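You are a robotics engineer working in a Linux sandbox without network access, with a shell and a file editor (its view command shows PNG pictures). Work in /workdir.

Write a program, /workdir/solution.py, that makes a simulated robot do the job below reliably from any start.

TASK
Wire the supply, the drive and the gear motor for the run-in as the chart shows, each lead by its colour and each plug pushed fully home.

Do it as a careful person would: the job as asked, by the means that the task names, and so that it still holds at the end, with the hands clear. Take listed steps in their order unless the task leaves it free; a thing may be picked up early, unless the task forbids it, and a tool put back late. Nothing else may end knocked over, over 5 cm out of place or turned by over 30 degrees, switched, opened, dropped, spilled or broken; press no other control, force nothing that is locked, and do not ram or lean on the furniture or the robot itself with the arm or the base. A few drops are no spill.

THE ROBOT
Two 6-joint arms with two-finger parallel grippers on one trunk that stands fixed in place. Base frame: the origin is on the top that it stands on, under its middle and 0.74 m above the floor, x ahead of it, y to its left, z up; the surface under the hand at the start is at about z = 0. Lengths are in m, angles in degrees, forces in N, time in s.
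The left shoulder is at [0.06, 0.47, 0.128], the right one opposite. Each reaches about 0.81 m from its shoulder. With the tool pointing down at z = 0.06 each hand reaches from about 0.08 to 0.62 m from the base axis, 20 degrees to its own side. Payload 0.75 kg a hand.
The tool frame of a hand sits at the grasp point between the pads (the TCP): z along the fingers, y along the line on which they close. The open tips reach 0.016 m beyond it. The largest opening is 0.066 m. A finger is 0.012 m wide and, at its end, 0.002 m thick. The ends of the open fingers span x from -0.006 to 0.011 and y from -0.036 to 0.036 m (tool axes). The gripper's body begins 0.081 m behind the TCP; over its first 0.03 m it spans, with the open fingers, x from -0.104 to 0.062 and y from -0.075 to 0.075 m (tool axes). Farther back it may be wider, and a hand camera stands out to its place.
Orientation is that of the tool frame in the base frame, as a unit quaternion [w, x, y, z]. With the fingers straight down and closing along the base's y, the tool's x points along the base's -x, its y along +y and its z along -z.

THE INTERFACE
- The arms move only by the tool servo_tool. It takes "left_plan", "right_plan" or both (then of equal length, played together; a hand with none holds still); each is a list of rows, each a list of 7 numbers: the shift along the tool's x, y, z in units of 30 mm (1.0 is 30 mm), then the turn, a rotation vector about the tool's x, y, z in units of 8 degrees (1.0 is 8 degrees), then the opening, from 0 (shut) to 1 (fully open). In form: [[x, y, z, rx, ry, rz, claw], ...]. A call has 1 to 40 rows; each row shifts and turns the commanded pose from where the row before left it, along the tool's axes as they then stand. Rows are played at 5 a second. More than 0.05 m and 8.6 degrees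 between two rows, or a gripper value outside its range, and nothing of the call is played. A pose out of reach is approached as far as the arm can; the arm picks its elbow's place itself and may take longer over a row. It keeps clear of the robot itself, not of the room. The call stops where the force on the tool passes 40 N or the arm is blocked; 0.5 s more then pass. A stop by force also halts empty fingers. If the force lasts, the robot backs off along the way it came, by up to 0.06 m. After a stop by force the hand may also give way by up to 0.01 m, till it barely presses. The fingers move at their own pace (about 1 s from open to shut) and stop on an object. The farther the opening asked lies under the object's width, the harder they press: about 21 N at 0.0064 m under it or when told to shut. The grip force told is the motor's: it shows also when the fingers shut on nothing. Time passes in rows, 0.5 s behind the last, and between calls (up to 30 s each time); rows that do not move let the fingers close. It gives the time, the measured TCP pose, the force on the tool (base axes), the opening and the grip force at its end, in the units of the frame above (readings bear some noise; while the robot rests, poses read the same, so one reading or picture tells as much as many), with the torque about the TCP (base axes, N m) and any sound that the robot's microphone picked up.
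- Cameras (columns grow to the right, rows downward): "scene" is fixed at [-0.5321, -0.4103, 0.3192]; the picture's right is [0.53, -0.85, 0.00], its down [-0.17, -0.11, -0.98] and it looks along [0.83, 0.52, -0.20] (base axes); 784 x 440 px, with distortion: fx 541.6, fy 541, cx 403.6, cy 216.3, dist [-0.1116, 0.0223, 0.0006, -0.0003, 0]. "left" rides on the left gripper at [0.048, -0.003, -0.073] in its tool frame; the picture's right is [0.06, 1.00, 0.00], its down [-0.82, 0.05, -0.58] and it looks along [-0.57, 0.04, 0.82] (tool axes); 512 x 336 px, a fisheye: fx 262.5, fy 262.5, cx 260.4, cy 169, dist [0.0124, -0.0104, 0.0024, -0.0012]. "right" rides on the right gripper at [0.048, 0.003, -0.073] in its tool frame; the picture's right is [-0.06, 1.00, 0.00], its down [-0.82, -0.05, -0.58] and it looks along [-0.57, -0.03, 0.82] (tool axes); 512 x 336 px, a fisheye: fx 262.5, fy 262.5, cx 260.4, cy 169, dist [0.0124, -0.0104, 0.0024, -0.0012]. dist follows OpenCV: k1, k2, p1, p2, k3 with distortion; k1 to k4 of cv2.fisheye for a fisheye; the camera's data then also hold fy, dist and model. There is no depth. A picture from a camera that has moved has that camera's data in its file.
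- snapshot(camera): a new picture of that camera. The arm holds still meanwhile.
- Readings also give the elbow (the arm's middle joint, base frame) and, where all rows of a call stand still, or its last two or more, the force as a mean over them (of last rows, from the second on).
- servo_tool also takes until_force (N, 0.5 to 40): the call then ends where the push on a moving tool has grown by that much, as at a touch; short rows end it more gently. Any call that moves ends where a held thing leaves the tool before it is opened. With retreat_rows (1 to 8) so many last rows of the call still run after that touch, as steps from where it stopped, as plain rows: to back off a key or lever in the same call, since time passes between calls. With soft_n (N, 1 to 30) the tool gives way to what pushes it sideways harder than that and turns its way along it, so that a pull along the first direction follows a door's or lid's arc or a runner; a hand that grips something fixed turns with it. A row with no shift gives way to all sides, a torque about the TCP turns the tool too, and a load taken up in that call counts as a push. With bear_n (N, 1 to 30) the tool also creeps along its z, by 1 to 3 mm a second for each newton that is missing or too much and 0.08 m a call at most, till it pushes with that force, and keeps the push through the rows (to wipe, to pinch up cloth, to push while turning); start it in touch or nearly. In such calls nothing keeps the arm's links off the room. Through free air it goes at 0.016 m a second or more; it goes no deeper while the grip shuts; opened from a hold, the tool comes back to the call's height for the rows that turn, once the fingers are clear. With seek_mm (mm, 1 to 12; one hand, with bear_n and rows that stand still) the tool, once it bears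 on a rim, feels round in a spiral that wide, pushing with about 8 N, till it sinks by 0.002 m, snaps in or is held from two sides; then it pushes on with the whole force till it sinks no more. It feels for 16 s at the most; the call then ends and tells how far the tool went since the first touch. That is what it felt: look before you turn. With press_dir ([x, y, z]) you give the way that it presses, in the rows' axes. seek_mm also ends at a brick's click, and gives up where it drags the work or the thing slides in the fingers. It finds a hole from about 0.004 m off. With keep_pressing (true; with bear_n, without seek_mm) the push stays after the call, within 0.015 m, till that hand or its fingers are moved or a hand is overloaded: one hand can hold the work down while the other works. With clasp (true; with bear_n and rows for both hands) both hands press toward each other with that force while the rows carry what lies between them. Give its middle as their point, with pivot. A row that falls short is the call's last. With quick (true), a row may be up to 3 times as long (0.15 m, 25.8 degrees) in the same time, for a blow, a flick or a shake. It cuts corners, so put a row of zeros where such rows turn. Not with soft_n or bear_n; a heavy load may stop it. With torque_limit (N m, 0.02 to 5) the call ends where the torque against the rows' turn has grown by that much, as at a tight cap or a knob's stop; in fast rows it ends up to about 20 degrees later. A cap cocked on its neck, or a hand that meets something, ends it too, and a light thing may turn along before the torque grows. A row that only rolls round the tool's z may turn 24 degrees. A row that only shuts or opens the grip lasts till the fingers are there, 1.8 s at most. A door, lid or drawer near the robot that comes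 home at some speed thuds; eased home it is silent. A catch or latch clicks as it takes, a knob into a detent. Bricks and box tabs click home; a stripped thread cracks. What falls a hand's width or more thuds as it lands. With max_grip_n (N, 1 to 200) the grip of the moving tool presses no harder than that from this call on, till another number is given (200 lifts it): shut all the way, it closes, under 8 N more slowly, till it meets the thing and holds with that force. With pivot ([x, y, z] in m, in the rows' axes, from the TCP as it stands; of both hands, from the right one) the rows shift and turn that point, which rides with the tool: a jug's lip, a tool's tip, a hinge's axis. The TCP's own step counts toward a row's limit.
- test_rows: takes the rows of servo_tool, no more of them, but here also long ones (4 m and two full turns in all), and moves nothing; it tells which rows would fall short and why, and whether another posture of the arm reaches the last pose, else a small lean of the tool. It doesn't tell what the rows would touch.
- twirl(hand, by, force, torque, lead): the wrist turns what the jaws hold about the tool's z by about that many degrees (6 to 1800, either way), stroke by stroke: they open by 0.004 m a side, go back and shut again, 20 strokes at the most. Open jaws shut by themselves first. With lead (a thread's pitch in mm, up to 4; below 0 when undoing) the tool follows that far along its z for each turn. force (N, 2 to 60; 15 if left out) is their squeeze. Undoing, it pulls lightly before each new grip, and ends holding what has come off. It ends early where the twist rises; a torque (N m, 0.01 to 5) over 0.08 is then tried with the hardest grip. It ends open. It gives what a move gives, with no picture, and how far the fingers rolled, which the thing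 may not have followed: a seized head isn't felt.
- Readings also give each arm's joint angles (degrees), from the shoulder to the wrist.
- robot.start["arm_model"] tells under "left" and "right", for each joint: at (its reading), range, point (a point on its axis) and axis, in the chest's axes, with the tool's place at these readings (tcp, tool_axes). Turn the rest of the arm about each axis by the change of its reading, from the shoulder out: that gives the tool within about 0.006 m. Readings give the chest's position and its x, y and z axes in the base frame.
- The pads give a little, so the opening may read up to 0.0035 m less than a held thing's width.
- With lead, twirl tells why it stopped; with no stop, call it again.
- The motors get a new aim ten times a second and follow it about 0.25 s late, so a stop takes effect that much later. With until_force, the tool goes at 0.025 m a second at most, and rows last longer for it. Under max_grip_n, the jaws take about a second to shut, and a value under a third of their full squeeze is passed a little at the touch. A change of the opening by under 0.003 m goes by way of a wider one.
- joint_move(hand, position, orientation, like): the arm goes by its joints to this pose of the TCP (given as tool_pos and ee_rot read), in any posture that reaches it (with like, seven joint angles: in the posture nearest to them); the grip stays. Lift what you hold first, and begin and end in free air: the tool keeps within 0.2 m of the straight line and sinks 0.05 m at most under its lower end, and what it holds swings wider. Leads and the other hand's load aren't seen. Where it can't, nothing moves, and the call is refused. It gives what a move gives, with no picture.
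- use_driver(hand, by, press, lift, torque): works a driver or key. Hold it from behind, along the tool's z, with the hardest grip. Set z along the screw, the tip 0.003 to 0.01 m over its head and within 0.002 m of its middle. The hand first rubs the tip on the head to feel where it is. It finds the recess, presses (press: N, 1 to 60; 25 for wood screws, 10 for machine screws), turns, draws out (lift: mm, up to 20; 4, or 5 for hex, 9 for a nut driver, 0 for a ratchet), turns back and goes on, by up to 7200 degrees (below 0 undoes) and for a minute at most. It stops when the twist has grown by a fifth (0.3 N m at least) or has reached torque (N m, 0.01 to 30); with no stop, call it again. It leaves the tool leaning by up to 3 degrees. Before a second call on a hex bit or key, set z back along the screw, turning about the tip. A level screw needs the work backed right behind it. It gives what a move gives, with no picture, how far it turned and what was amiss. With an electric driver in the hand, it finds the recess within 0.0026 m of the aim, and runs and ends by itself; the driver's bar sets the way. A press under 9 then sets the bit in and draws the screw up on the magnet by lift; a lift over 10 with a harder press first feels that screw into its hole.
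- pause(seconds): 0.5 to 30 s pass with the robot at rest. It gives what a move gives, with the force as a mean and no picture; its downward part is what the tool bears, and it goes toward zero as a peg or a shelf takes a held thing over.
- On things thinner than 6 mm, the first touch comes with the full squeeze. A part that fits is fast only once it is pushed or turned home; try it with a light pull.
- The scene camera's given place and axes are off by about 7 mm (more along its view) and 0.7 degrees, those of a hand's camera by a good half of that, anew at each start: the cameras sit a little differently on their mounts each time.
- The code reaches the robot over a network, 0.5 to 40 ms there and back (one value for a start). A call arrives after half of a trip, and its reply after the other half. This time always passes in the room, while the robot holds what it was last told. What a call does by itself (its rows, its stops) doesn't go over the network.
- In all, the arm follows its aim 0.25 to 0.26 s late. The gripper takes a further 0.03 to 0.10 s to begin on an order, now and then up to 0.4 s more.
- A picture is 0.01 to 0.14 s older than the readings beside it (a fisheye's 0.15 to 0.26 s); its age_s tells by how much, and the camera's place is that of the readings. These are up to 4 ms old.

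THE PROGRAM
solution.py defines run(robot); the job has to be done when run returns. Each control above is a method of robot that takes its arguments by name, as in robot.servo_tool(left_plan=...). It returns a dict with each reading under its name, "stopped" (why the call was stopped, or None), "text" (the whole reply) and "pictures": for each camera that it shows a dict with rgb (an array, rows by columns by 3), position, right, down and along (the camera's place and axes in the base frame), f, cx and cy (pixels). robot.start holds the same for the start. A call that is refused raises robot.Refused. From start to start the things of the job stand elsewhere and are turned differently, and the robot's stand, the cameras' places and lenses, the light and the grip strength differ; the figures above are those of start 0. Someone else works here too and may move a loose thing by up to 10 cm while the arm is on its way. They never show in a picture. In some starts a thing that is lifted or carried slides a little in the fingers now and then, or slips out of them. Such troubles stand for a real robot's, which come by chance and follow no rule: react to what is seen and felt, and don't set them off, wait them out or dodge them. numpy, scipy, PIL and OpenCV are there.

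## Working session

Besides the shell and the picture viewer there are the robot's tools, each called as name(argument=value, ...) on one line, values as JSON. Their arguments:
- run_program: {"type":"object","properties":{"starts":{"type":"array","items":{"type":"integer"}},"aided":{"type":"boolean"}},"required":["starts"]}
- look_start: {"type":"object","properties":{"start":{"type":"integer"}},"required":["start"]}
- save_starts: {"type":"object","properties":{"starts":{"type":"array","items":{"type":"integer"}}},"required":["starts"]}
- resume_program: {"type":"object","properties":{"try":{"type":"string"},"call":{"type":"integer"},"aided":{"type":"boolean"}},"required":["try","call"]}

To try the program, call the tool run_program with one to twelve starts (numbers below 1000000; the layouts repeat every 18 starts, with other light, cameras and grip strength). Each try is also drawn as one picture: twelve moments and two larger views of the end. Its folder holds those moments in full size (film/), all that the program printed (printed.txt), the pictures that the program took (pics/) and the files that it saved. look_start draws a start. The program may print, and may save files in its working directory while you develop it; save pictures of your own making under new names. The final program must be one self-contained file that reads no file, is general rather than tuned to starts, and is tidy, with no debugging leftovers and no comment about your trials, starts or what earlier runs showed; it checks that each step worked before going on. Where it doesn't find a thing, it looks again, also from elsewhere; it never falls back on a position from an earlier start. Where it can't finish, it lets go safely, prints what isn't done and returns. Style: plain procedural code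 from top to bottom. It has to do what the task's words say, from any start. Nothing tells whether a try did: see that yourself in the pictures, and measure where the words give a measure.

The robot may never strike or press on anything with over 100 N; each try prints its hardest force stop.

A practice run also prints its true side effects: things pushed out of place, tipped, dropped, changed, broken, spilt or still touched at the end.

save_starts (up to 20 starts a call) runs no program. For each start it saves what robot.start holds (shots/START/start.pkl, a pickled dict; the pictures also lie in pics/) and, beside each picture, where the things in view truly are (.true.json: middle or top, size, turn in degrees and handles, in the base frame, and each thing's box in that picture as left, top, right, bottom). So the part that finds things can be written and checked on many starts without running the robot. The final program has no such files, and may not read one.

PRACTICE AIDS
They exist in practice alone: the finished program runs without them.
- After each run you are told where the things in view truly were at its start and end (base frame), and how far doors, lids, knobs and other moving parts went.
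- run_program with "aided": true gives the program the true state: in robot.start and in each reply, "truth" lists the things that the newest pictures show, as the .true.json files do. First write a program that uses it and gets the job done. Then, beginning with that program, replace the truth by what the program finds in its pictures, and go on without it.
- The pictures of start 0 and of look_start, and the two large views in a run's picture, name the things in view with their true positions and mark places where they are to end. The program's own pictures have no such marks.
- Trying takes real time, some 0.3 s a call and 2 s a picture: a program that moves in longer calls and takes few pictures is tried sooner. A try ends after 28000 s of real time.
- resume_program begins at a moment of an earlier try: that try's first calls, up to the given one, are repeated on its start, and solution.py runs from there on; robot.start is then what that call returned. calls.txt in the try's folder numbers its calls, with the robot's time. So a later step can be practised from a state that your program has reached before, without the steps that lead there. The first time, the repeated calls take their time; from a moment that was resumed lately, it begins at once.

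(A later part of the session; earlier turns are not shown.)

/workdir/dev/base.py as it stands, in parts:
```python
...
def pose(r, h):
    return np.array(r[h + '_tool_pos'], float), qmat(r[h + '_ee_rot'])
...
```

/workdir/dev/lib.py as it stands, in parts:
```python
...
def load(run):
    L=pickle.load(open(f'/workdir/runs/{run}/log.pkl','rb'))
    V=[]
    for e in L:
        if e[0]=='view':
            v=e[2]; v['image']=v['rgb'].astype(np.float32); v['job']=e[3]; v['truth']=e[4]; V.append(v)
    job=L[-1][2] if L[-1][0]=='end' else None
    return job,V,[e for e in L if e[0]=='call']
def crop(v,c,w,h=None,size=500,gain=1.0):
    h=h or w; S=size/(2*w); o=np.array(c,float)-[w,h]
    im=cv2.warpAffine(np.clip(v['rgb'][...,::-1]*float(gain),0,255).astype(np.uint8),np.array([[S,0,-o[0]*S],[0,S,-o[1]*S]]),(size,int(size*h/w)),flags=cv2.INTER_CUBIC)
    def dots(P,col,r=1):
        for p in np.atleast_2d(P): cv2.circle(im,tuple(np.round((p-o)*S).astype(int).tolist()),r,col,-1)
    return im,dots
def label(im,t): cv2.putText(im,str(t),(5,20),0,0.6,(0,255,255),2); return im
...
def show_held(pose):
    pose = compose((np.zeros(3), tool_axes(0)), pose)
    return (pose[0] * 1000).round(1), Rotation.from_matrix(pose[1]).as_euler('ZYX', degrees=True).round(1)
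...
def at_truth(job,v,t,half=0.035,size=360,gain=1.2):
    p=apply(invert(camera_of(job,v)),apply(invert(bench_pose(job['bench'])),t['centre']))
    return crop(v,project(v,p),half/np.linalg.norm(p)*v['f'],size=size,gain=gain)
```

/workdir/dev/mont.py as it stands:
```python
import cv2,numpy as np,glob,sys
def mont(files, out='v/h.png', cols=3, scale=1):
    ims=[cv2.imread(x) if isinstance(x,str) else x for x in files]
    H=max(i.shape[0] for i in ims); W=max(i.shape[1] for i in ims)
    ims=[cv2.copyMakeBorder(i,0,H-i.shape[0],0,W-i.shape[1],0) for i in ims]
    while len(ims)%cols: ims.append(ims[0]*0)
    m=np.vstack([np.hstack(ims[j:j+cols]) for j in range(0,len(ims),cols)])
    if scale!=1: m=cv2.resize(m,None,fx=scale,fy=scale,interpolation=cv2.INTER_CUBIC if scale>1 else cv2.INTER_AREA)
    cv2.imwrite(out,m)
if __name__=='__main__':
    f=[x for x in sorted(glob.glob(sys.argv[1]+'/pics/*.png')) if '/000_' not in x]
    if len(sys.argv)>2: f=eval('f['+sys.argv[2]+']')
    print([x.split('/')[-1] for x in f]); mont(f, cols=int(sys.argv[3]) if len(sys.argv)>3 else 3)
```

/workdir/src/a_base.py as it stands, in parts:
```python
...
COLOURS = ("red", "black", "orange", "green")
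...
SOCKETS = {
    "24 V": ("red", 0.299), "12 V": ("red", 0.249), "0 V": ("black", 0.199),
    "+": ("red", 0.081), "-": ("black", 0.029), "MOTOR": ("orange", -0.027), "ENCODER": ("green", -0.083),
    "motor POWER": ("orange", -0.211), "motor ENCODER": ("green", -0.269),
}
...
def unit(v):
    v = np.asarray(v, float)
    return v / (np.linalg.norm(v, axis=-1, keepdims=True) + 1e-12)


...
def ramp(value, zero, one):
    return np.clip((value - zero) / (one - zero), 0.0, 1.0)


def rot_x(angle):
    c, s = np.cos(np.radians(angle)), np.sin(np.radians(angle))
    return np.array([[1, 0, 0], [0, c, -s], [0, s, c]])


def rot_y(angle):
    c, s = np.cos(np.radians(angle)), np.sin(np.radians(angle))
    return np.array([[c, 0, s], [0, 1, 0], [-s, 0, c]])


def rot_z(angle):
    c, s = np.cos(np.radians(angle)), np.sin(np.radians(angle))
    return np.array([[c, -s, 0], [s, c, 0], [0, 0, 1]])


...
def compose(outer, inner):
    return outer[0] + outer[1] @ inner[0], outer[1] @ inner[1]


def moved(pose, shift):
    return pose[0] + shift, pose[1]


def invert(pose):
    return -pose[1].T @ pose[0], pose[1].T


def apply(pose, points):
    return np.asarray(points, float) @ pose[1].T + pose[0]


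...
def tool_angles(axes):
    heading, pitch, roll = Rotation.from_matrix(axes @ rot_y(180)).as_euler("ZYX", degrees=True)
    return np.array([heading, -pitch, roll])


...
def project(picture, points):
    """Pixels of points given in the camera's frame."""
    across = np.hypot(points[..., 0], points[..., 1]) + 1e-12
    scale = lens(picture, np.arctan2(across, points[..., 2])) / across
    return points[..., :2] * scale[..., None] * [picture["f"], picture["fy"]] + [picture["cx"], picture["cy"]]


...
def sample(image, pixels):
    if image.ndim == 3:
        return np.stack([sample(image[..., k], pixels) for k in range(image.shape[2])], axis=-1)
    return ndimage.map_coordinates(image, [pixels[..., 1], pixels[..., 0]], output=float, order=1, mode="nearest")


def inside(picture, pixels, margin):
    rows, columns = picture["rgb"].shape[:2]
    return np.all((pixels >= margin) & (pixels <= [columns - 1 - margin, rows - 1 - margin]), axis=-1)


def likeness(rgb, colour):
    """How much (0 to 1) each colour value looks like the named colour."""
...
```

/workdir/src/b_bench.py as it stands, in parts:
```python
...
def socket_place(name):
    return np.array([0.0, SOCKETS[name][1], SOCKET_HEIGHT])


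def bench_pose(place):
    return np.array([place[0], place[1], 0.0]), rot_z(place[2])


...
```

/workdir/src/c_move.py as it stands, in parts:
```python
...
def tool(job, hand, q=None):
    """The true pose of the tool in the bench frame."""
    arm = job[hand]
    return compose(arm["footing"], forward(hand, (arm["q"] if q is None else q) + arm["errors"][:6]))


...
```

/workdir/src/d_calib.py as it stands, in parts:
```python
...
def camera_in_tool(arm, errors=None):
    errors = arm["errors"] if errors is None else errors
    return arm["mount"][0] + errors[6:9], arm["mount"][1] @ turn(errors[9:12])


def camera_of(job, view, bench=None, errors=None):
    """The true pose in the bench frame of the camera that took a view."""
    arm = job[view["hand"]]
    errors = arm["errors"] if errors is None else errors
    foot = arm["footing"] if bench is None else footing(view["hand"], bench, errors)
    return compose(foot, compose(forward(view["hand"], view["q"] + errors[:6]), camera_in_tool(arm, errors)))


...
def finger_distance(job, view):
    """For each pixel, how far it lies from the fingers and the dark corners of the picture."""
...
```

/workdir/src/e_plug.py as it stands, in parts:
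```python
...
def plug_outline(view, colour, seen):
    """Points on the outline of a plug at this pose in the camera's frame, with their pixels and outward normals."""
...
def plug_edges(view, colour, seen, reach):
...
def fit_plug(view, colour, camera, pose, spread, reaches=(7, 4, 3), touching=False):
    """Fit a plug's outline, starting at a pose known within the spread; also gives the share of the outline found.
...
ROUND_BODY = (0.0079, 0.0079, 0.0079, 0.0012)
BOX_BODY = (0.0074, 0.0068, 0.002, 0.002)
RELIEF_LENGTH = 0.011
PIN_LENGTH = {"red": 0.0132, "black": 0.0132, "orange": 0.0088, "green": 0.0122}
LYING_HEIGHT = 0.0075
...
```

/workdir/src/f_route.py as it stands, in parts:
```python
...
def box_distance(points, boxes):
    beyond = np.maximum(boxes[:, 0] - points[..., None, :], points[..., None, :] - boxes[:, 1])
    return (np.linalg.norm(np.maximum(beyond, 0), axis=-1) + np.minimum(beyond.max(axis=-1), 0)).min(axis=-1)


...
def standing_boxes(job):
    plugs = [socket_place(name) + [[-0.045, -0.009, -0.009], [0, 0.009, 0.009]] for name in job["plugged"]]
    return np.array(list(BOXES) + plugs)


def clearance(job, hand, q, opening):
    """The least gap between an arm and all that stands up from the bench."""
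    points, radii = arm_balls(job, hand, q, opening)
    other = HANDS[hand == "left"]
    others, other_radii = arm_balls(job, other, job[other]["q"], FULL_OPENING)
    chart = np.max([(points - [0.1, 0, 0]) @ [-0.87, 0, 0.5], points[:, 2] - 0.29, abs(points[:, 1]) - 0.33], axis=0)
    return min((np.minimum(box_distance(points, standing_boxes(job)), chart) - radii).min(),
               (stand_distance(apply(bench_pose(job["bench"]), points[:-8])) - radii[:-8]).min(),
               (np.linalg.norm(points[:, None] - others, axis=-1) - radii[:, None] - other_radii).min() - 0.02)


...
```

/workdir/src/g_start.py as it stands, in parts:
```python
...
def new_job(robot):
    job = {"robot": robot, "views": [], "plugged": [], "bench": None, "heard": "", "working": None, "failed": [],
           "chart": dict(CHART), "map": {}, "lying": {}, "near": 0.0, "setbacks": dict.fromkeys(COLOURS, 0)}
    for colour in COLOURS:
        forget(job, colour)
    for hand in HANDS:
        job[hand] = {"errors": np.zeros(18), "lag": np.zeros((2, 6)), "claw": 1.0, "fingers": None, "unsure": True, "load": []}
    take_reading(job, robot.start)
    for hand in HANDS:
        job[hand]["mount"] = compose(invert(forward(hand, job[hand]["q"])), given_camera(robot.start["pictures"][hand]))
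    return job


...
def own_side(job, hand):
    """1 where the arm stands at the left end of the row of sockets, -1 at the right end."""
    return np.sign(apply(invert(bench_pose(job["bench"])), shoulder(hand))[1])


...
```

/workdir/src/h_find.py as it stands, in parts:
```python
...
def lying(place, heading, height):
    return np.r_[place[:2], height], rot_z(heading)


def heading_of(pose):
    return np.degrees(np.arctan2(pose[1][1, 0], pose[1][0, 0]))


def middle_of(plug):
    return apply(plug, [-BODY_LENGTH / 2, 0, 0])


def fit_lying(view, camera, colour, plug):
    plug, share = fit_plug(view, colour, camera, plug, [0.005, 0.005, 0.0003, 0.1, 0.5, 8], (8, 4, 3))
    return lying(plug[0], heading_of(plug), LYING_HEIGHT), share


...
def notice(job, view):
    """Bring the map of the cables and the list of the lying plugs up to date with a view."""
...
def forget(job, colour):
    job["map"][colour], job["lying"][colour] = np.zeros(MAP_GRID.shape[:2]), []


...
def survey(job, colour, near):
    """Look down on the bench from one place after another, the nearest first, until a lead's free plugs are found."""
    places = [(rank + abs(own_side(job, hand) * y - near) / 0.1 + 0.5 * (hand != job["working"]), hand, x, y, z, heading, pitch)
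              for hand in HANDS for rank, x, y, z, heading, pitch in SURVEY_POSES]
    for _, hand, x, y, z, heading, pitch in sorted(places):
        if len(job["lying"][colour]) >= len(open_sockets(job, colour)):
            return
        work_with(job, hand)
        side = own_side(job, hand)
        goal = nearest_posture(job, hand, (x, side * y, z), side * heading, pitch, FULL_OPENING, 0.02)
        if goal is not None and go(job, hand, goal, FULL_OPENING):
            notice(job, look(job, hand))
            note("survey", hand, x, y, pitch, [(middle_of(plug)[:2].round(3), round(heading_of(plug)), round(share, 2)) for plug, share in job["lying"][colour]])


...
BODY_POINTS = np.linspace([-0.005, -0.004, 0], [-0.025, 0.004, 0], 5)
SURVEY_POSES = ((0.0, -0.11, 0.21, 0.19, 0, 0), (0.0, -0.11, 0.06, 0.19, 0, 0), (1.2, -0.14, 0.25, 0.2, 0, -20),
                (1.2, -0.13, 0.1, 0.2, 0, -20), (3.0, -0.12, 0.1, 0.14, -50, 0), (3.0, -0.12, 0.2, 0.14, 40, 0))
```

View /workdir/v/h.png

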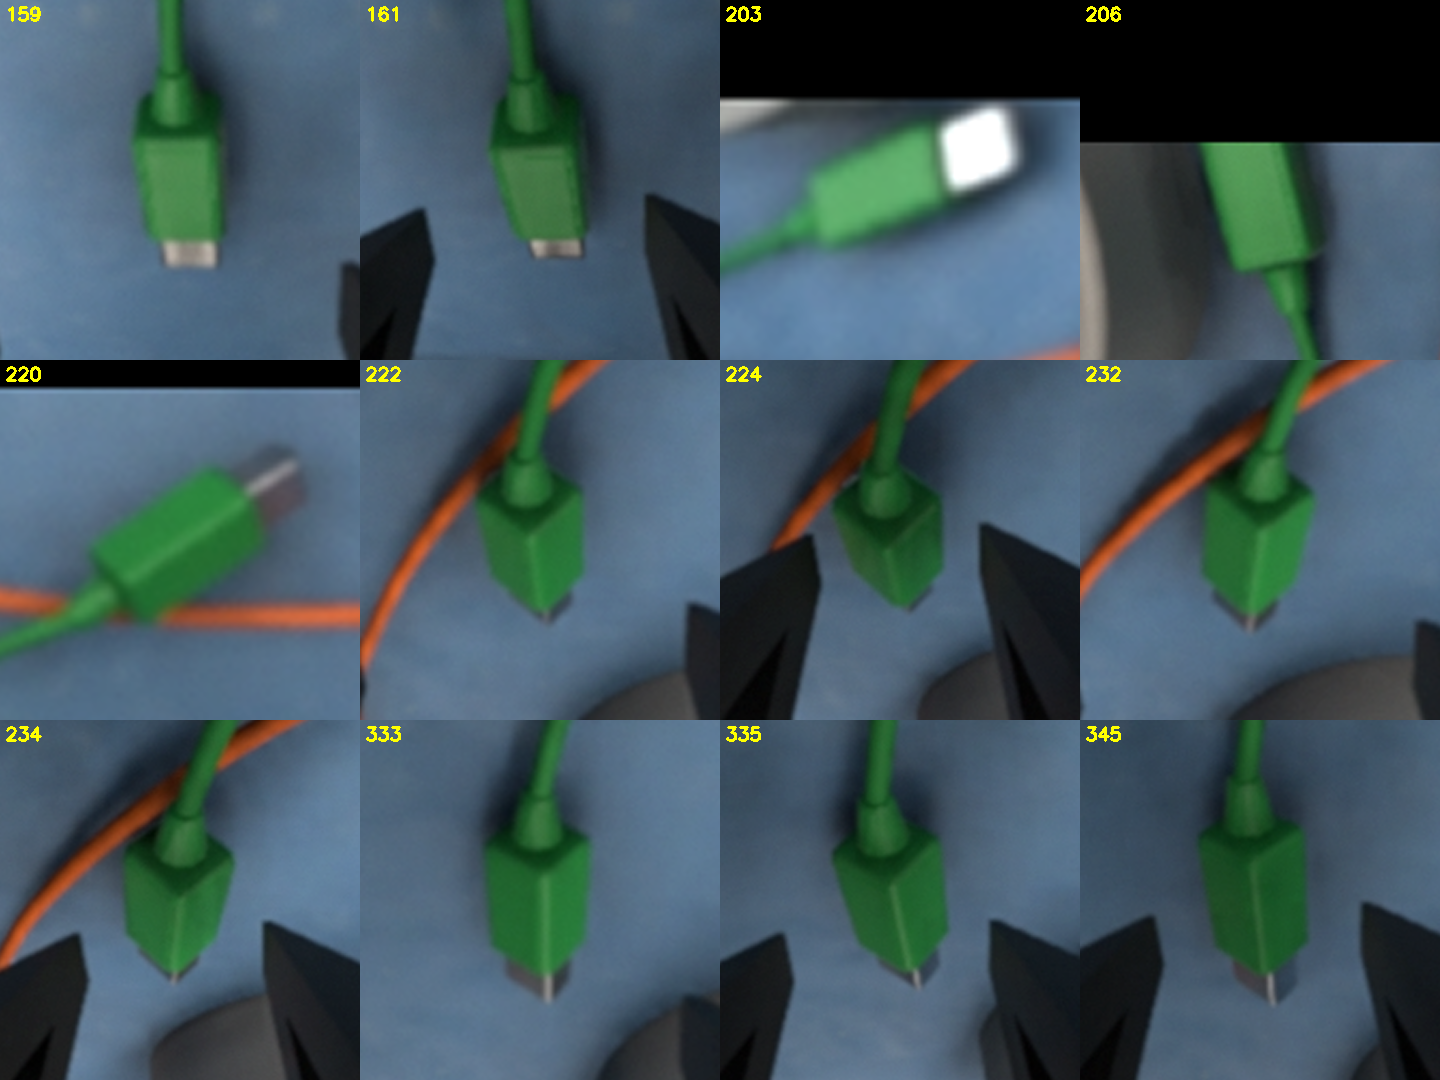

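```bash
cd /workdir; export OMP_NUM_THREADS=1 OPENBLAS_NUM_THREADS=1; ls -la --time-style=full-iso runs/020_start0/pics/*.png | awk '{print $7,$9}' | sed -n '1p;5p;10p;17p;20p;40p;60p;$p'; ls runs/020_start0/pics/*.png | wc -l; ls -ld --time-style=full-iso runs/009*/printed.txt | awk '{print $7,$9}'; sed -n '36,70p' runs/020_start0/calls.txt | cut -c1-60 | paste - - ; cat > /tmp/b.py <<'E'
import sys; sys.path.insert(0,'/workdir/dev')
from lib import *
job,V,C=load('020_start0')
tb=invert(bench_pose(job['bench']))
for v in V:
    if v['opening']<0.018:
        h=v['hand']; P=tool(v['job'],h,v['q'])
        t=min((t for t in v['truth'] if 'plug' in t['name']),key=lambda t:np.linalg.norm(apply(tb,t['centre'])-P[0]))
        c=apply(invert(P),apply(tb,t['centre']))
        print(v['n'],t['name'],'true tilt',t.get('tilt'),'yaw',t['yaw'],'hand',tool_angles(P[1]).round(1),'=> rel pitch %.0f'%(tool_angles(P[1])[1]-(t.get('tilt',90)-90)),'centre',(apply(tb,t['centre'])*1000).round())
E
python3 /tmp/b.py
```

```text
00:00:00.000000000 runs/020_start0/pics/000_left.png
00:00:00.000000000 runs/020_start0/pics/009_left.png
00:00:00.000000000 runs/020_start0/pics/021_left.png
00:00:00.000000000 runs/020_start0/pics/041_right.png
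00:00:00.000000000 runs/020_start0/pics/049_right.png
00:00:00.000000000 runs/020_start0/pics/198_right.png
00:00:00.000000000 runs/020_start0/pics/318_right.png
00:00:00.000000000 runs/020_start0/pics/386_right.png
73
19:04:27.218318425 runs/009_start0/printed.txt
19:04:19.746318168 runs/009_start3/printed.txt
19:04:16.942318071 runs/009_start5/printed.txt
36 83.5 s snapshot	37 95.9 s servo_tool
38 95.9 s snapshot	39 98.3 s servo_tool
40 98.3 s snapshot	41 99.9 s servo_tool
42 101.0 s servo_tool	43 102.9 s servo_tool
44 105.7 s servo_tool	45 109.2 s servo_tool
46 110.9 s servo_tool	47 111.0 s snapshot
48 112.4 s servo_tool	49 113.5 s servo_tool
50 114.7 s servo_tool	51 115.8 s servo_tool
52 116.9 s servo_tool	53 118.0 s servo_tool
54 119.1 s servo_tool	55 120.3 s servo_tool
56 121.4 s servo_tool	57 122.5 s servo_tool
58 123.6 s servo_tool	59 125.0 s servo_tool
60 126.3 s servo_tool	61 127.6 s servo_tool
62 129.1 s servo_tool	63 130.3 s servo_tool
64 131.8 s servo_tool	65 133.9 s servo_tool
66 133.9 s snapshot	67 140.6 s servo_tool
68 145.2 s servo_tool	69 145.2 s snapshot
70 149.6 s servo_tool	
47 black plug true tilt 89 yaw -90.0 hand [ 0.  19.1 -0.3] => rel pitch 20 centre [-37.  27.  49.]
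80 black plug true tilt 90 yaw 90.0 hand [-0.1 19.2  0.2] => rel pitch 19 centre [-37. 198.  47.]
107 red plug true tilt 90 yaw -90.0 hand [-0.3 19.4  0.3] => rel pitch 19 centre [-38. 299.  47.]
137 red plug true tilt 90 yaw -91.0 hand [-0.4 18.8  0.2] => rel pitch 19 centre [-37.  79.  50.]
168 green plug true tilt 90 yaw -90.0 hand [-0.6 27.   0.1] => rel pitch 27 centre [ -37. -269.   47.]
175 green plug true tilt 87 yaw -90.0 hand [-0.2 21.7  0.4] => rel pitch 25 centre [ -26. -270.   47.]
182 green plug true tilt 88 yaw -90.0 hand [-0.  21.2  0.4] => rel pitch 23 centre [ -26. -269.   47.]
251 orange plug true tilt 90 yaw 42.0 hand [-0.4 18.7  0. ] => rel pitch 19 centre [-36. -28.  47.]
257 orange plug true tilt 81 yaw 1.0 hand [-2.2  9.8 -0.1] => rel pitch 19 centre [-24. -27.  47.]
291 orange plug true tilt 89 yaw -90.0 hand [ 0.3 19.  -0.1] => rel pitch 20 centre [ -37. -213.   47.]
311 orange plug true tilt 86 yaw -91.0 hand [-0.  19.4 -0.2] => rel pitch 23 centre [ -37. -213.   49.]
318 orange plug true tilt 78 yaw -100.0 hand [-4.  11.3 -0.3] => rel pitch 23 centre [ -24. -212.   48.]
```

```bash
cd /workdir; export OMP_NUM_THREADS=1 OPENBLAS_NUM_THREADS=1; ls runs/020_start0/ | head -50 | tr '\n' ' '; cat > /tmp/b.py <<'E'
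import sys; sys.path.insert(0,'/workdir/dev')
from lib import *
job,V,C=load('020_start0')
ims=[]
for v in V:
    f='runs/020_start0/check%d.pkl'%(v['n']-1)
    try: ck=pickle.load(open(f,'rb')); held=ck['held']
    except Exception: continue
    colour=ck['grip']['colour']; v['open']=finger_distance(v['job'],v); cam=camera_in_tool(v['job'][v['hand']])
    seen=compose(invert(cam),held)
    im,dots=crop(v,project(v,apply(seen,[-0.015,0,0])),75,size=450,gain=1.3)
    dots(plug_outline(v,colour,seen)[1],(255,255,0))
    dots(plug_edges(v,colour,seen,6)[1],(255,0,255))
    print(v['n'],show_held(held))
    ims.append(label(im,v['n']))
mont(ims,cols=4)
E
python3 /tmp/b.py
```

```text
calls.txt check106.pkl check122.pkl check136.pkl check156.pkl check167.pkl check197.pkl check205.pkl check218.pkl check230.pkl check240.pkl check250.pkl check273.pkl check290.pkl check298.pkl check310.pkl check330.pkl check341.pkl check35.pkl check46.pkl check65.pkl check79.pkl check95.pkl film film.png log.pkl pics printed.txt solution.py 47 (array([  9.4,   0. , -17.6]), array([ 0. , 19.2, -0. ]))
80 (array([ 10.1,  -0. , -18.7]), array([ 0. , 19.2, -0. ]))
107 (array([  9.8,   0. , -17.9]), array([-0. , 19.3, -0. ]))
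137 (array([ 10.6,  -0. , -17.1]), array([ 0. , 18.8,  0. ]))
168 (array([  9.9,   0. , -18.2]), array([ 0., 27.,  0.]))
251 (array([ 11.3,   0. , -15.6]), array([ 0. , 18.8,  0. ]))
291 (array([ 10. ,   0. , -15.7]), array([ 0., 19., -0.]))
311 (array([  8.6,   0. , -16.4]), array([ 0. , 19.5,  0. ]))
```

View /workdir/v/h.png

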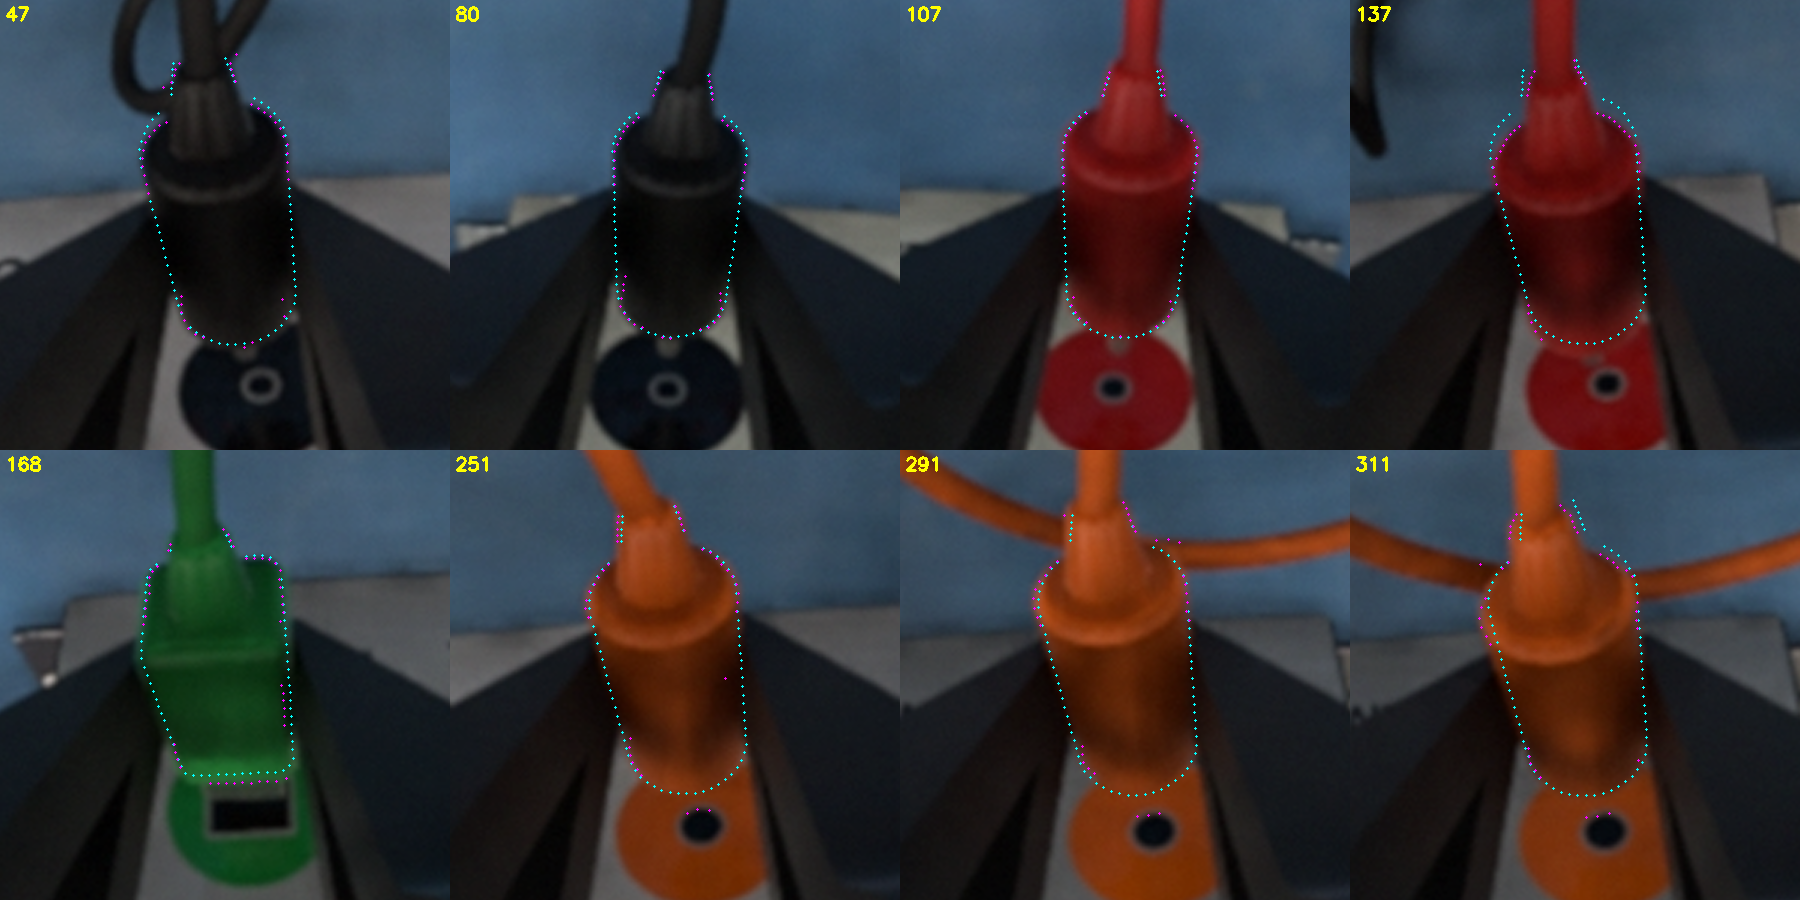

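```bash
cd /workdir; export OMP_NUM_THREADS=1 OPENBLAS_NUM_THREADS=1; cat > /tmp/b.py <<'E'
import sys; sys.path.insert(0,'/workdir/dev')
import lib
from lib import *
job,V,C=load('020_start0')
tb=invert(bench_pose(job['bench']))
cases=[]
for v in V:
    if v['n'] in (159,161,168,222,224,232,234,333,335,345):
        T=[t for t in v['truth'] or [] if t['name']=='green plug']
        t=max(T,key=lambda t:t['centre'][1]) if v['n']>170 else min(T,key=lambda t:t['centre'][1])
        v['open']=finger_distance(v['job'],v); cam=camera_of(v['job'],v)
        R=max((rot_z(t['yaw']+f) for f in (90,-90)),key=lambda R:R[:,0]@cam[1][:,2])@rot_y(90-t['tilt'])
        c=apply(tb,t['centre']); c[2]=0.0075 if v['n']<165 else c[2]
        cases.append((v,cam,(c+R[:,0]*0.0145,R@rot_x(45 if v['n']>200 else 0))))
for shape,L in (((0.0074,0.0068,0.002,0.002),0.0297),((0.008,0.0075,0.001,0.001),0.03),((0.0078,0.0073,0.0012,0.0012),0.03),((0.008,0.0075,0.002,0.002),0.03),((0.0077,0.0072,0.001,0.001),0.0297)):
    lib.BOX_BODY=shape; lib.BODY_LENGTH=L; out=[]; ims=[]
    for v,cam,p in cases:
        f,share=fit_plug(v,'green',cam,p,[.003,.003,.0005,15,5,8],(10,6,4,3))
        d=compose(invert(p),f); e=Rotation.from_matrix(d[1]).as_euler('ZYX',degrees=True)
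        out.append('%d:%.2f p%.0f r%.0f'%(v['n'],share,e[1],e[2]))
        seen=compose(invert(cam),f)
        im,dots=crop(v,project(v,apply(seen,[-0.015,0,0])),0.026/np.linalg.norm(seen[0])*v['f'],size=360,gain=1.3)
        dots(plug_outline(v,'green',seen)[1],(255,255,0)); dots(plug_edges(v,'green',seen,3)[1],(255,0,255)); ims.append(label(im,v['n']))
    print(shape,' | '.join(out))
    if shape[0]==0.0078: mont(ims,cols=5)
E
python3 /tmp/b.py
```

```text
(0.0074, 0.0068, 0.002, 0.002) 159:0.93 p-0 r-0 | 161:0.87 p-1 r-2 | 168:0.93 p-5 r1 | 222:0.97 p9 r-4 | 224:0.94 p10 r-6 | 232:0.83 p-3 r14 | 234:0.83 p1 r4 | 333:0.99 p-0 r-4 | 335:0.97 p-0 r-4 | 345:0.99 p0 r-4
(0.008, 0.0075, 0.001, 0.001) 159:0.93 p6 r2 | 161:0.84 p5 r-2 | 168:0.85 p0 r-0 | 222:0.94 p9 r-1 | 224:0.90 p10 r-4 | 232:0.86 p-1 r16 | 234:0.84 p1 r10 | 333:0.94 p1 r-2 | 335:0.88 p-1 r2 | 345:0.96 p1 r-1
(0.0078, 0.0073, 0.0012, 0.0012) 159:0.91 p5 r-2 | 161:0.83 p4 r-1 | 168:0.84 p-1 r1 | 222:0.99 p9 r-2 | 224:0.91 p10 r-5 | 232:0.83 p-1 r16 | 234:0.88 p1 r10 | 333:0.96 p1 r-2 | 335:0.89 p-1 r1 | 345:0.98 p1 r-2
(0.008, 0.0075, 0.002, 0.002) 159:0.92 p2 r3 | 161:0.84 p2 r-1 | 168:0.88 p-2 r2 | 222:0.99 p8 r-1 | 224:0.93 p10 r-5 | 232:0.84 p-2 r16 | 234:0.89 p0 r10 | 333:0.96 p-0 r-2 | 335:0.91 p-2 r1 | 345:1.00 p-0 r-2
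(0.0077, 0.0072, 0.001, 0.001) 159:0.94 p4 r-1 | 161:0.91 p3 r-3 | 168:0.86 p-1 r1 | 222:1.00 p9 r-2 | 224:0.91 p10 r-5 | 232:0.84 p-2 r17 | 234:0.88 p1 r10 | 333:0.96 p1 r-2 | 335:0.88 p-1 r1 | 345:0.99 p0 r-2
```

View /workdir/v/h.png

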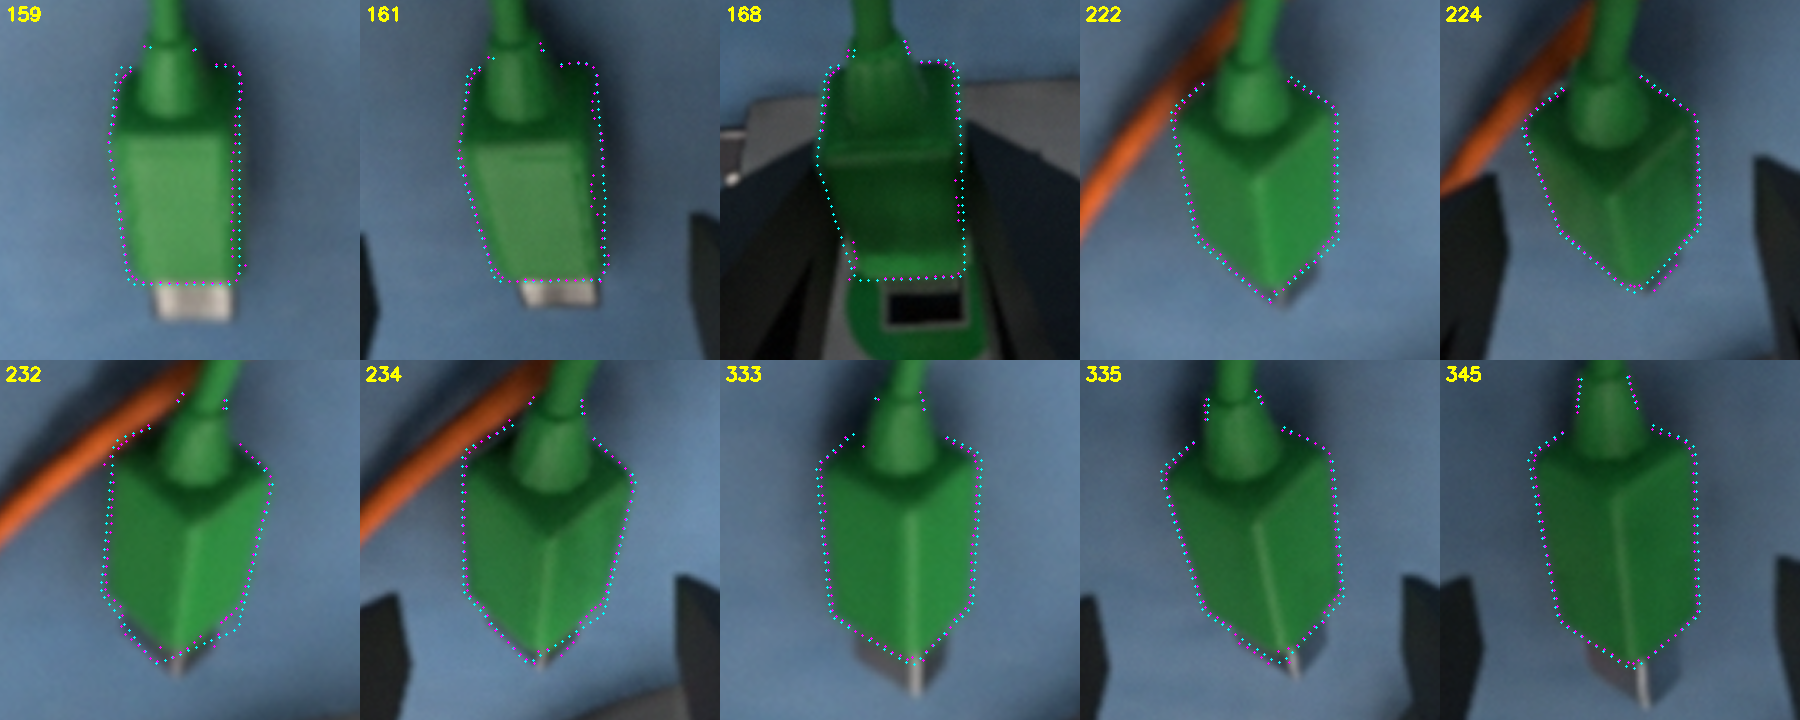

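```bash
cd /workdir; export OMP_NUM_THREADS=1 OPENBLAS_NUM_THREADS=1; cat > /tmp/b.py <<'E'
import sys; sys.path.insert(0,'/workdir/dev')
from lib import *
job,V,C=load('020_start0')
ims=[]
for name in ('ENCODER','motor ENCODER','MOTOR','+'):
    g=np.arange(-0.018,0.018,0.0001); P=socket_place(name)+np.stack([0*g[:,None]+0*g,-g[None]+0*g[:,None],-g[:,None]+0*g],-1)
    def d(v):
        cam=camera_of(job,v); px=project(v,apply(invert(cam),socket_place(name))); s=cam[0]-socket_place(name)
        return np.linalg.norm(s)/max(-unit(s)[0],0.01) if inside(v,px,40) and sample(finger_distance(job,v),px[None])[0]>20 else 9
    for v in sorted(V[:16],key=d)[:2]:
        im=sample(v['image'],project(v,apply(invert(camera_of(job,v)),P)))[...,::-1]
        im=np.ascontiguousarray(np.clip(im*1.5,0,255).astype(np.uint8))
        for k in range(-15,16,5): cv2.circle(im,(180+k*10,350),1,(0,255,255),-1); cv2.circle(im,(10,180+k*10),1,(0,255,255),-1)
        ims.append(label(im,name))
mont(ims,cols=4)
E
python3 /tmp/b.py
```

```text
(no output)
```

View /workdir/v/h.png

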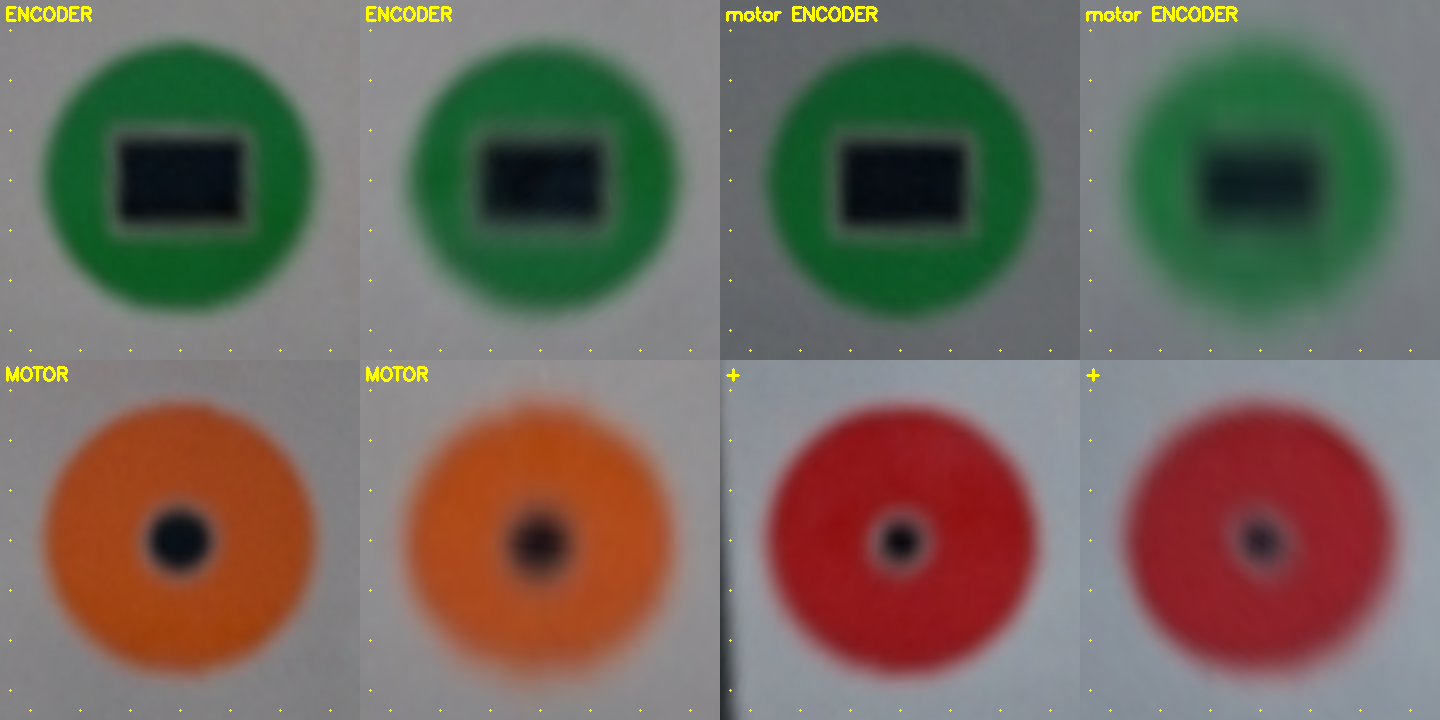

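```bash
cd /workdir; export OMP_NUM_THREADS=1 OPENBLAS_NUM_THREADS=1; cat > /tmp/b.py <<'E'
import sys; sys.path.insert(0,'/workdir/dev')
from lib import *
job,V,C=load('020_start0')
tb=invert(bench_pose(job['bench'])); ims=[]
for n,name in ((66,'-'),(96,'0 V'),(123,'24 V'),(157,'+'),(198,'motor ENCODER'),(274,'MOTOR'),(331,'motor POWER'),(300,'MOTOR')):
    v=[v for v in V if v['n']==n][0]
    t=min((t for t in v['truth'] if 'plug' in t['name']),key=lambda t:np.linalg.norm(apply(tb,t['centre'])-socket_place(name)))
    print(n,t,((apply(tb,t['centre'])-socket_place(name))*1000).round(1))
    im,dots=at_truth(job,v,t,size=420,gain=1.4); cam=camera_of(job,v)
    dots(plug_outline(v,SOCKETS[name][0],compose(invert(cam),(socket_place(name),np.eye(3))))[1],(255,255,0))
    ims.append(label(im,name))
mont(ims,cols=4)
E
python3 /tmp/b.py
```

```text
66 {'name': 'black plug', 'centre': [0.222, 0.02, 0.048], 'size': [0.015, 0.015, 0.054], 'yaw': -90.0, 'tilt': 90, 'foot_top_z': [0.04, 0.056]} [-12.8  -0.8   0. ]
96 {'name': 'black plug', 'centre': [0.222, 0.19, 0.048], 'size': [0.015, 0.015, 0.054], 'yaw': 83.0, 'tilt': 91, 'foot_top_z': [0.038, 0.057]} [-12.4  -0.8   0. ]
123 {'name': 'red plug', 'centre': [0.222, 0.29, 0.048], 'size': [0.015, 0.015, 0.054], 'yaw': -89.0, 'tilt': 90, 'foot_top_z': [0.04, 0.056]} [-12.2  -0.8   0. ]
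157 {'name': 'red plug', 'centre': [0.222, 0.072, 0.048], 'size': [0.015, 0.015, 0.054], 'yaw': -90.0, 'tilt': 89, 'foot_top_z': [0.04, 0.056]} [-12.7  -0.8   0. ]
198 {'name': 'green plug', 'centre': [0.22, -0.278, 0.048], 'size': [0.016, 0.015, 0.053], 'yaw': -90.0, 'tilt': 90, 'foot_top_z': [0.04, 0.056]} [-15.6  -0.7   0. ]
274 {'name': 'orange plug', 'centre': [0.22, -0.035, 0.048], 'size': [0.015, 0.015, 0.05], 'yaw': -21.0, 'tilt': 89, 'foot_top_z': [0.04, 0.056]} [-15.    0.3   0. ]
331 {'name': 'orange plug', 'centre': [0.218, -0.219, 0.048], 'size': [0.015, 0.015, 0.05], 'yaw': -91.0, 'tilt': 90, 'foot_top_z': [0.037, 0.058]} [-17.4   0.3   0. ]
300 {'name': 'orange plug', 'centre': [0.22, -0.036, 0.048], 'size': [0.015, 0.015, 0.05], 'yaw': -40.0, 'tilt': 90, 'foot_top_z': [0.04, 0.056]} [-15.   -0.7   0. ]
```

View /workdir/v/h.png

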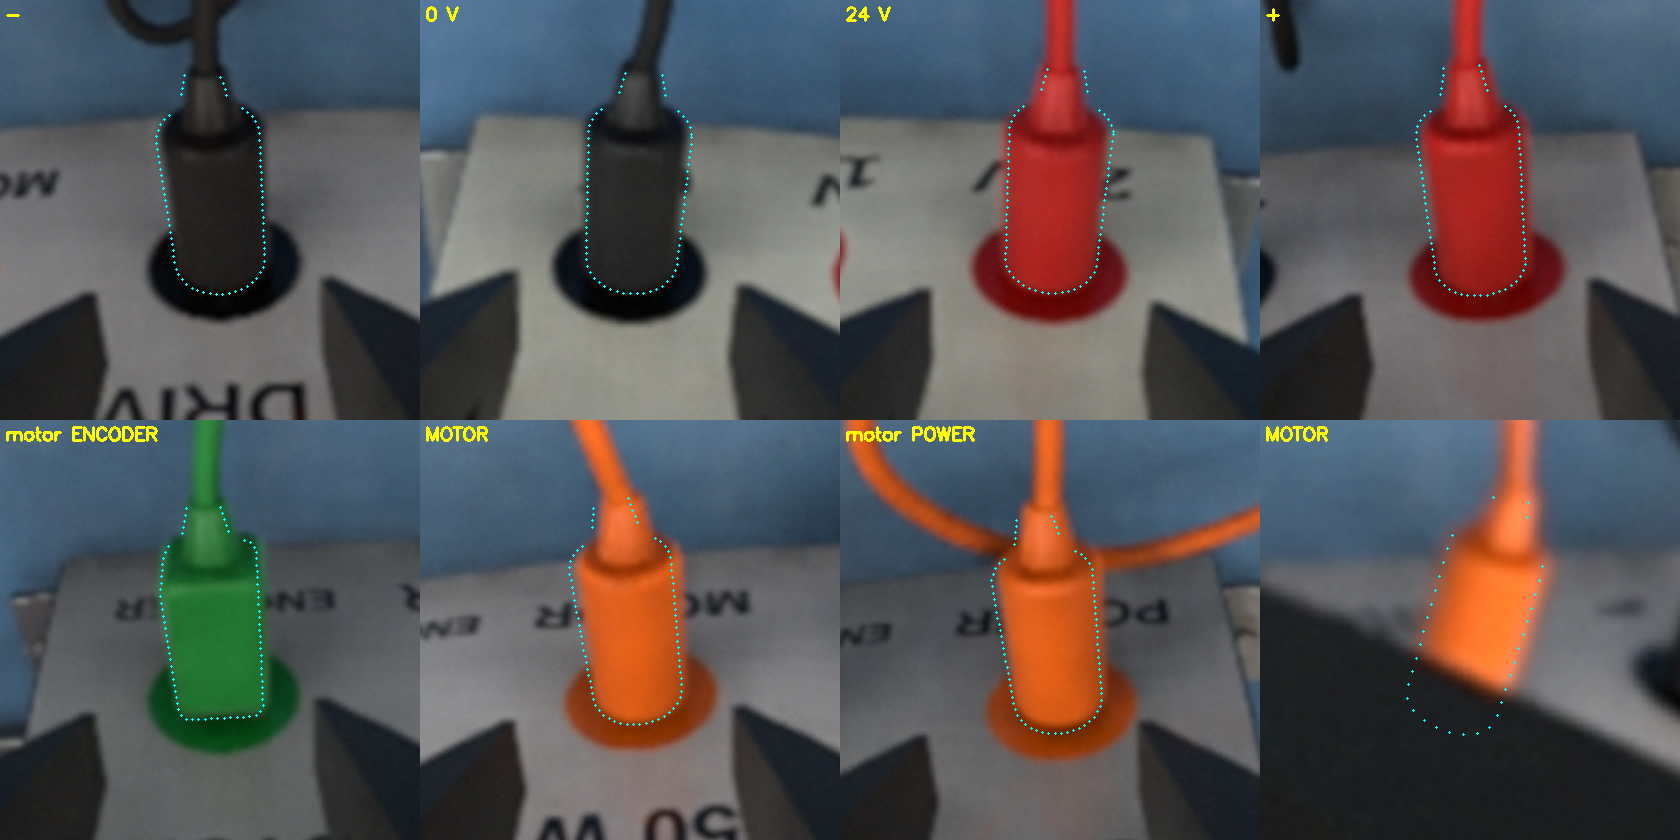

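```bash
cd /workdir; export OMP_NUM_THREADS=1 OPENBLAS_NUM_THREADS=1; python3 - <<'E'
def sub(f,*pairs):
    s=open(f).read()
    for a,b in zip(pairs[::2],pairs[1::2]):
        assert a in s,(f,a)
        s=s.replace(a,b)
    open(f,'w').write(s)
sub('src/e_plug.py','BOX_BODY = (0.0074, 0.0068, 0.002, 0.002)','BOX_BODY = (0.0078, 0.0073, 0.0015, 0.0015)\nBOX_SHELL = (0.0058, 0.004)')
sub('src/f_route.py','''    return min((np.minimum(box_distance(points, standing_boxes(job)), chart) - radii).min(),
''','''    return min((np.minimum(box_distance(points, standing_boxes(job)), chart) - radii).min(),
               (points[:, 2] - radii)[radii > 0.02].min() - 0.012,
''','''"""The least gap between an arm and all that stands up from the bench."""''','''"""The least gap between an arm and the things around it; only the fingers may come down to the bench."""''')
sub('src/h_find.py','''def fit_lying(view, camera, colour, plug):
    plug, share = fit_plug(view, colour, camera, plug, [0.005, 0.005, 0.0003, 0.1, 0.5, 8], (8, 4, 3))
    return lying(plug[0], heading_of(plug), LYING_HEIGHT), share
''','''def roll_of(pose):
    return np.degrees(np.arctan2(pose[1][2, 1], pose[1][2, 2]))


def on_edge(plug, roll):
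    """A plug at the same place on the bench, rolled by this angle."""
    height = LYING_HEIGHT * abs(rot_x(roll)[1, 1:]).sum()
    return np.r_[plug[0][:2], height], rot_z(heading_of(plug)) @ rot_x(roll)


def shell_match(view, camera, plug):
    """How well the bare metal ahead of the green plug agrees with an oblong shell at this pose."""
    corners = itertools.product((0, PIN_LENGTH["green"]), *[(half, -half) for half in BOX_SHELL])
    mask = np.zeros(view["open"].shape, np.uint8)
    cv2.fillPoly(mask, [cv2.convexHull(np.round(8 * project(view, apply(compose(invert(camera), plug), list(corners)))).astype(np.int32))],
                 1, shift=3)
    r, g, b = view["image"][mask > 0].T
    return np.sum((ramp(r / (b + 1), 0.68, 0.82) - 0.5) * (1 - likeness(view["image"][mask > 0], "green")))


def fit_lying(view, camera, colour, plug):
    """The pose of a plug on the bench and how well it fits.  Its cable may hold the green one rolled onto an edge."""
    flat, share = fit_plug(view, colour, camera, on_edge(plug, 0), [0.005, 0.005, 0.0003, 0.1, 0.5, 8], (8, 4, 3))
    best = on_edge(flat, 0), share
    if colour != "green" or np.linalg.norm(camera[0] - plug[0]) > 0.19:
        return best
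    for roll in (-25, 25, 45):
        start = moved(on_edge(flat, roll), (camera[0] - flat[0]) * [1, 1, 0] * 0.003 / camera[0][2])
        rolled, share = fit_plug(view, colour, camera, start, [0.004, 0.004, 0.001, 10, 5, 8], (8, 5, 3, 3))
        if share - 0.08 > best[1] and abs(roll_of(rolled)) > 12:
            best = on_edge(rolled, roll_of(rolled)), share - 0.08
    roll = roll_of(best[0])
    other = on_edge(best[0], roll - np.copysign(90, roll))
    if abs(roll) > 12 and shell_match(view, camera, other) > shell_match(view, camera, best[0]):
        return other, best[1]
    return best
''','''    places = [(rank + abs(own_side(job, hand) * y - near) / 0.1 + 0.5 * (hand != job["working"]), hand, x, y, z, heading, pitch)
              for hand in HANDS for rank, x, y, z, heading, pitch in SURVEY_POSES]
''','''    places = [(abs(middle - near[0]) / 0.05 + abs(own_side(job, hand) * y - near[1]) / 0.1 + 0.5 * (hand != job["working"])
               + abs(heading) / 15, hand, x, y, z, heading, pitch)
              for hand in HANDS for middle, x, y, z, heading, pitch in SURVEY_POSES]
''','''SURVEY_POSES = ((0.0, -0.11, 0.21, 0.19, 0, 0), (0.0, -0.11, 0.06, 0.19, 0, 0), (1.2, -0.14, 0.25, 0.2, 0, -20),
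                (1.2, -0.13, 0.1, 0.2, 0, -20), (3.0, -0.12, 0.1, 0.14, -50, 0), (3.0, -0.12, 0.2, 0.14, 40, 0))''',
'''SURVEY_POSES = ((-0.09, -0.11, 0.21, 0.19, 0, 0), (-0.09, -0.11, 0.06, 0.19, 0, 0), (-0.18, -0.14, 0.25, 0.2, 0, -20),
                (-0.18, -0.13, 0.1, 0.2, 0, -20), (-0.12, -0.12, 0.1, 0.14, -50, 0), (-0.12, -0.12, 0.2, 0.14, 40, 0))''')
sub('src/g_start.py','"near": 0.0','"near": np.array([-0.1, 0.0])')
E
cat > /tmp/b.py <<'E'
import sys; sys.path.insert(0,'/workdir/dev')
from lib import *
job,V,C=load('020_start0')
ims=[]
for v in V:
    if v['n'] in (159,161,222,224,232,234,333,335,343,345):
        j=v['job']; j['map']={}; j['lying']={}; j['plugged']=[]
        for c in COLOURS: forget(j,c)
        v['open']=finger_distance(j,v); t=time.time(); notice(j,v); cam=camera_of(j,v)
        for p,s in j['lying']['green'][:1]:
            r=roll_of(p)
            print(v['n'],middle_of(p),round(heading_of(p)),'roll',round(r),round(s,2),'shell',[round(shell_match(v,cam,on_edge(p,r+d))) for d in (0,90)],round(time.time()-t,1))
            seen=compose(invert(cam),p)
            im,dots=crop(v,project(v,apply(seen,[-0.01,0,0])),0.026/np.linalg.norm(seen[0])*v['f'],size=360,gain=1.3)
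            dots(plug_outline(v,'green',seen)[1],(255,255,0)); dots(project(v,apply(seen,[[0.0122,a*0.0058,b*0.004] for a in (1,-1) for b in (1,-1)])),(0,0,255),2); ims.append(label(im,v['n']))
mont(ims,cols=5)
E
python3 /tmp/b.py
```

```text
159 [-0.138 -0.23   0.007] -90 roll 0 0.97 shell [70, 53] 0.6
161 [-0.138 -0.23   0.007] -90 roll 0 0.79 shell [75, 47] 0.5
222 [-0.14  -0.056  0.011] 121 roll 47 0.91 shell [-138, -139] 0.4
224 [-0.14  -0.056  0.011] 122 roll 46 0.72 shell [-182, -186] 0.4
232 [-0.139 -0.056  0.01 ] 119 roll 62 0.78 shell [-44, -49] 0.3
234 [-0.14  -0.056  0.01 ] 121 roll -35 0.81 shell [-88, -91] 0.4
333 [-0.142 -0.058  0.011] 108 roll -43 0.92 shell [32, 31] 0.3
335 [-0.141 -0.059  0.011] 108 roll 49 0.88 shell [-39, -61] 0.4
343 [-0.141 -0.06   0.011] 106 roll 44 0.92 shell [11, -2] 0.4
345 [-0.141 -0.059  0.011] 106 roll 42 0.92 shell [-20, -34] 0.3
```

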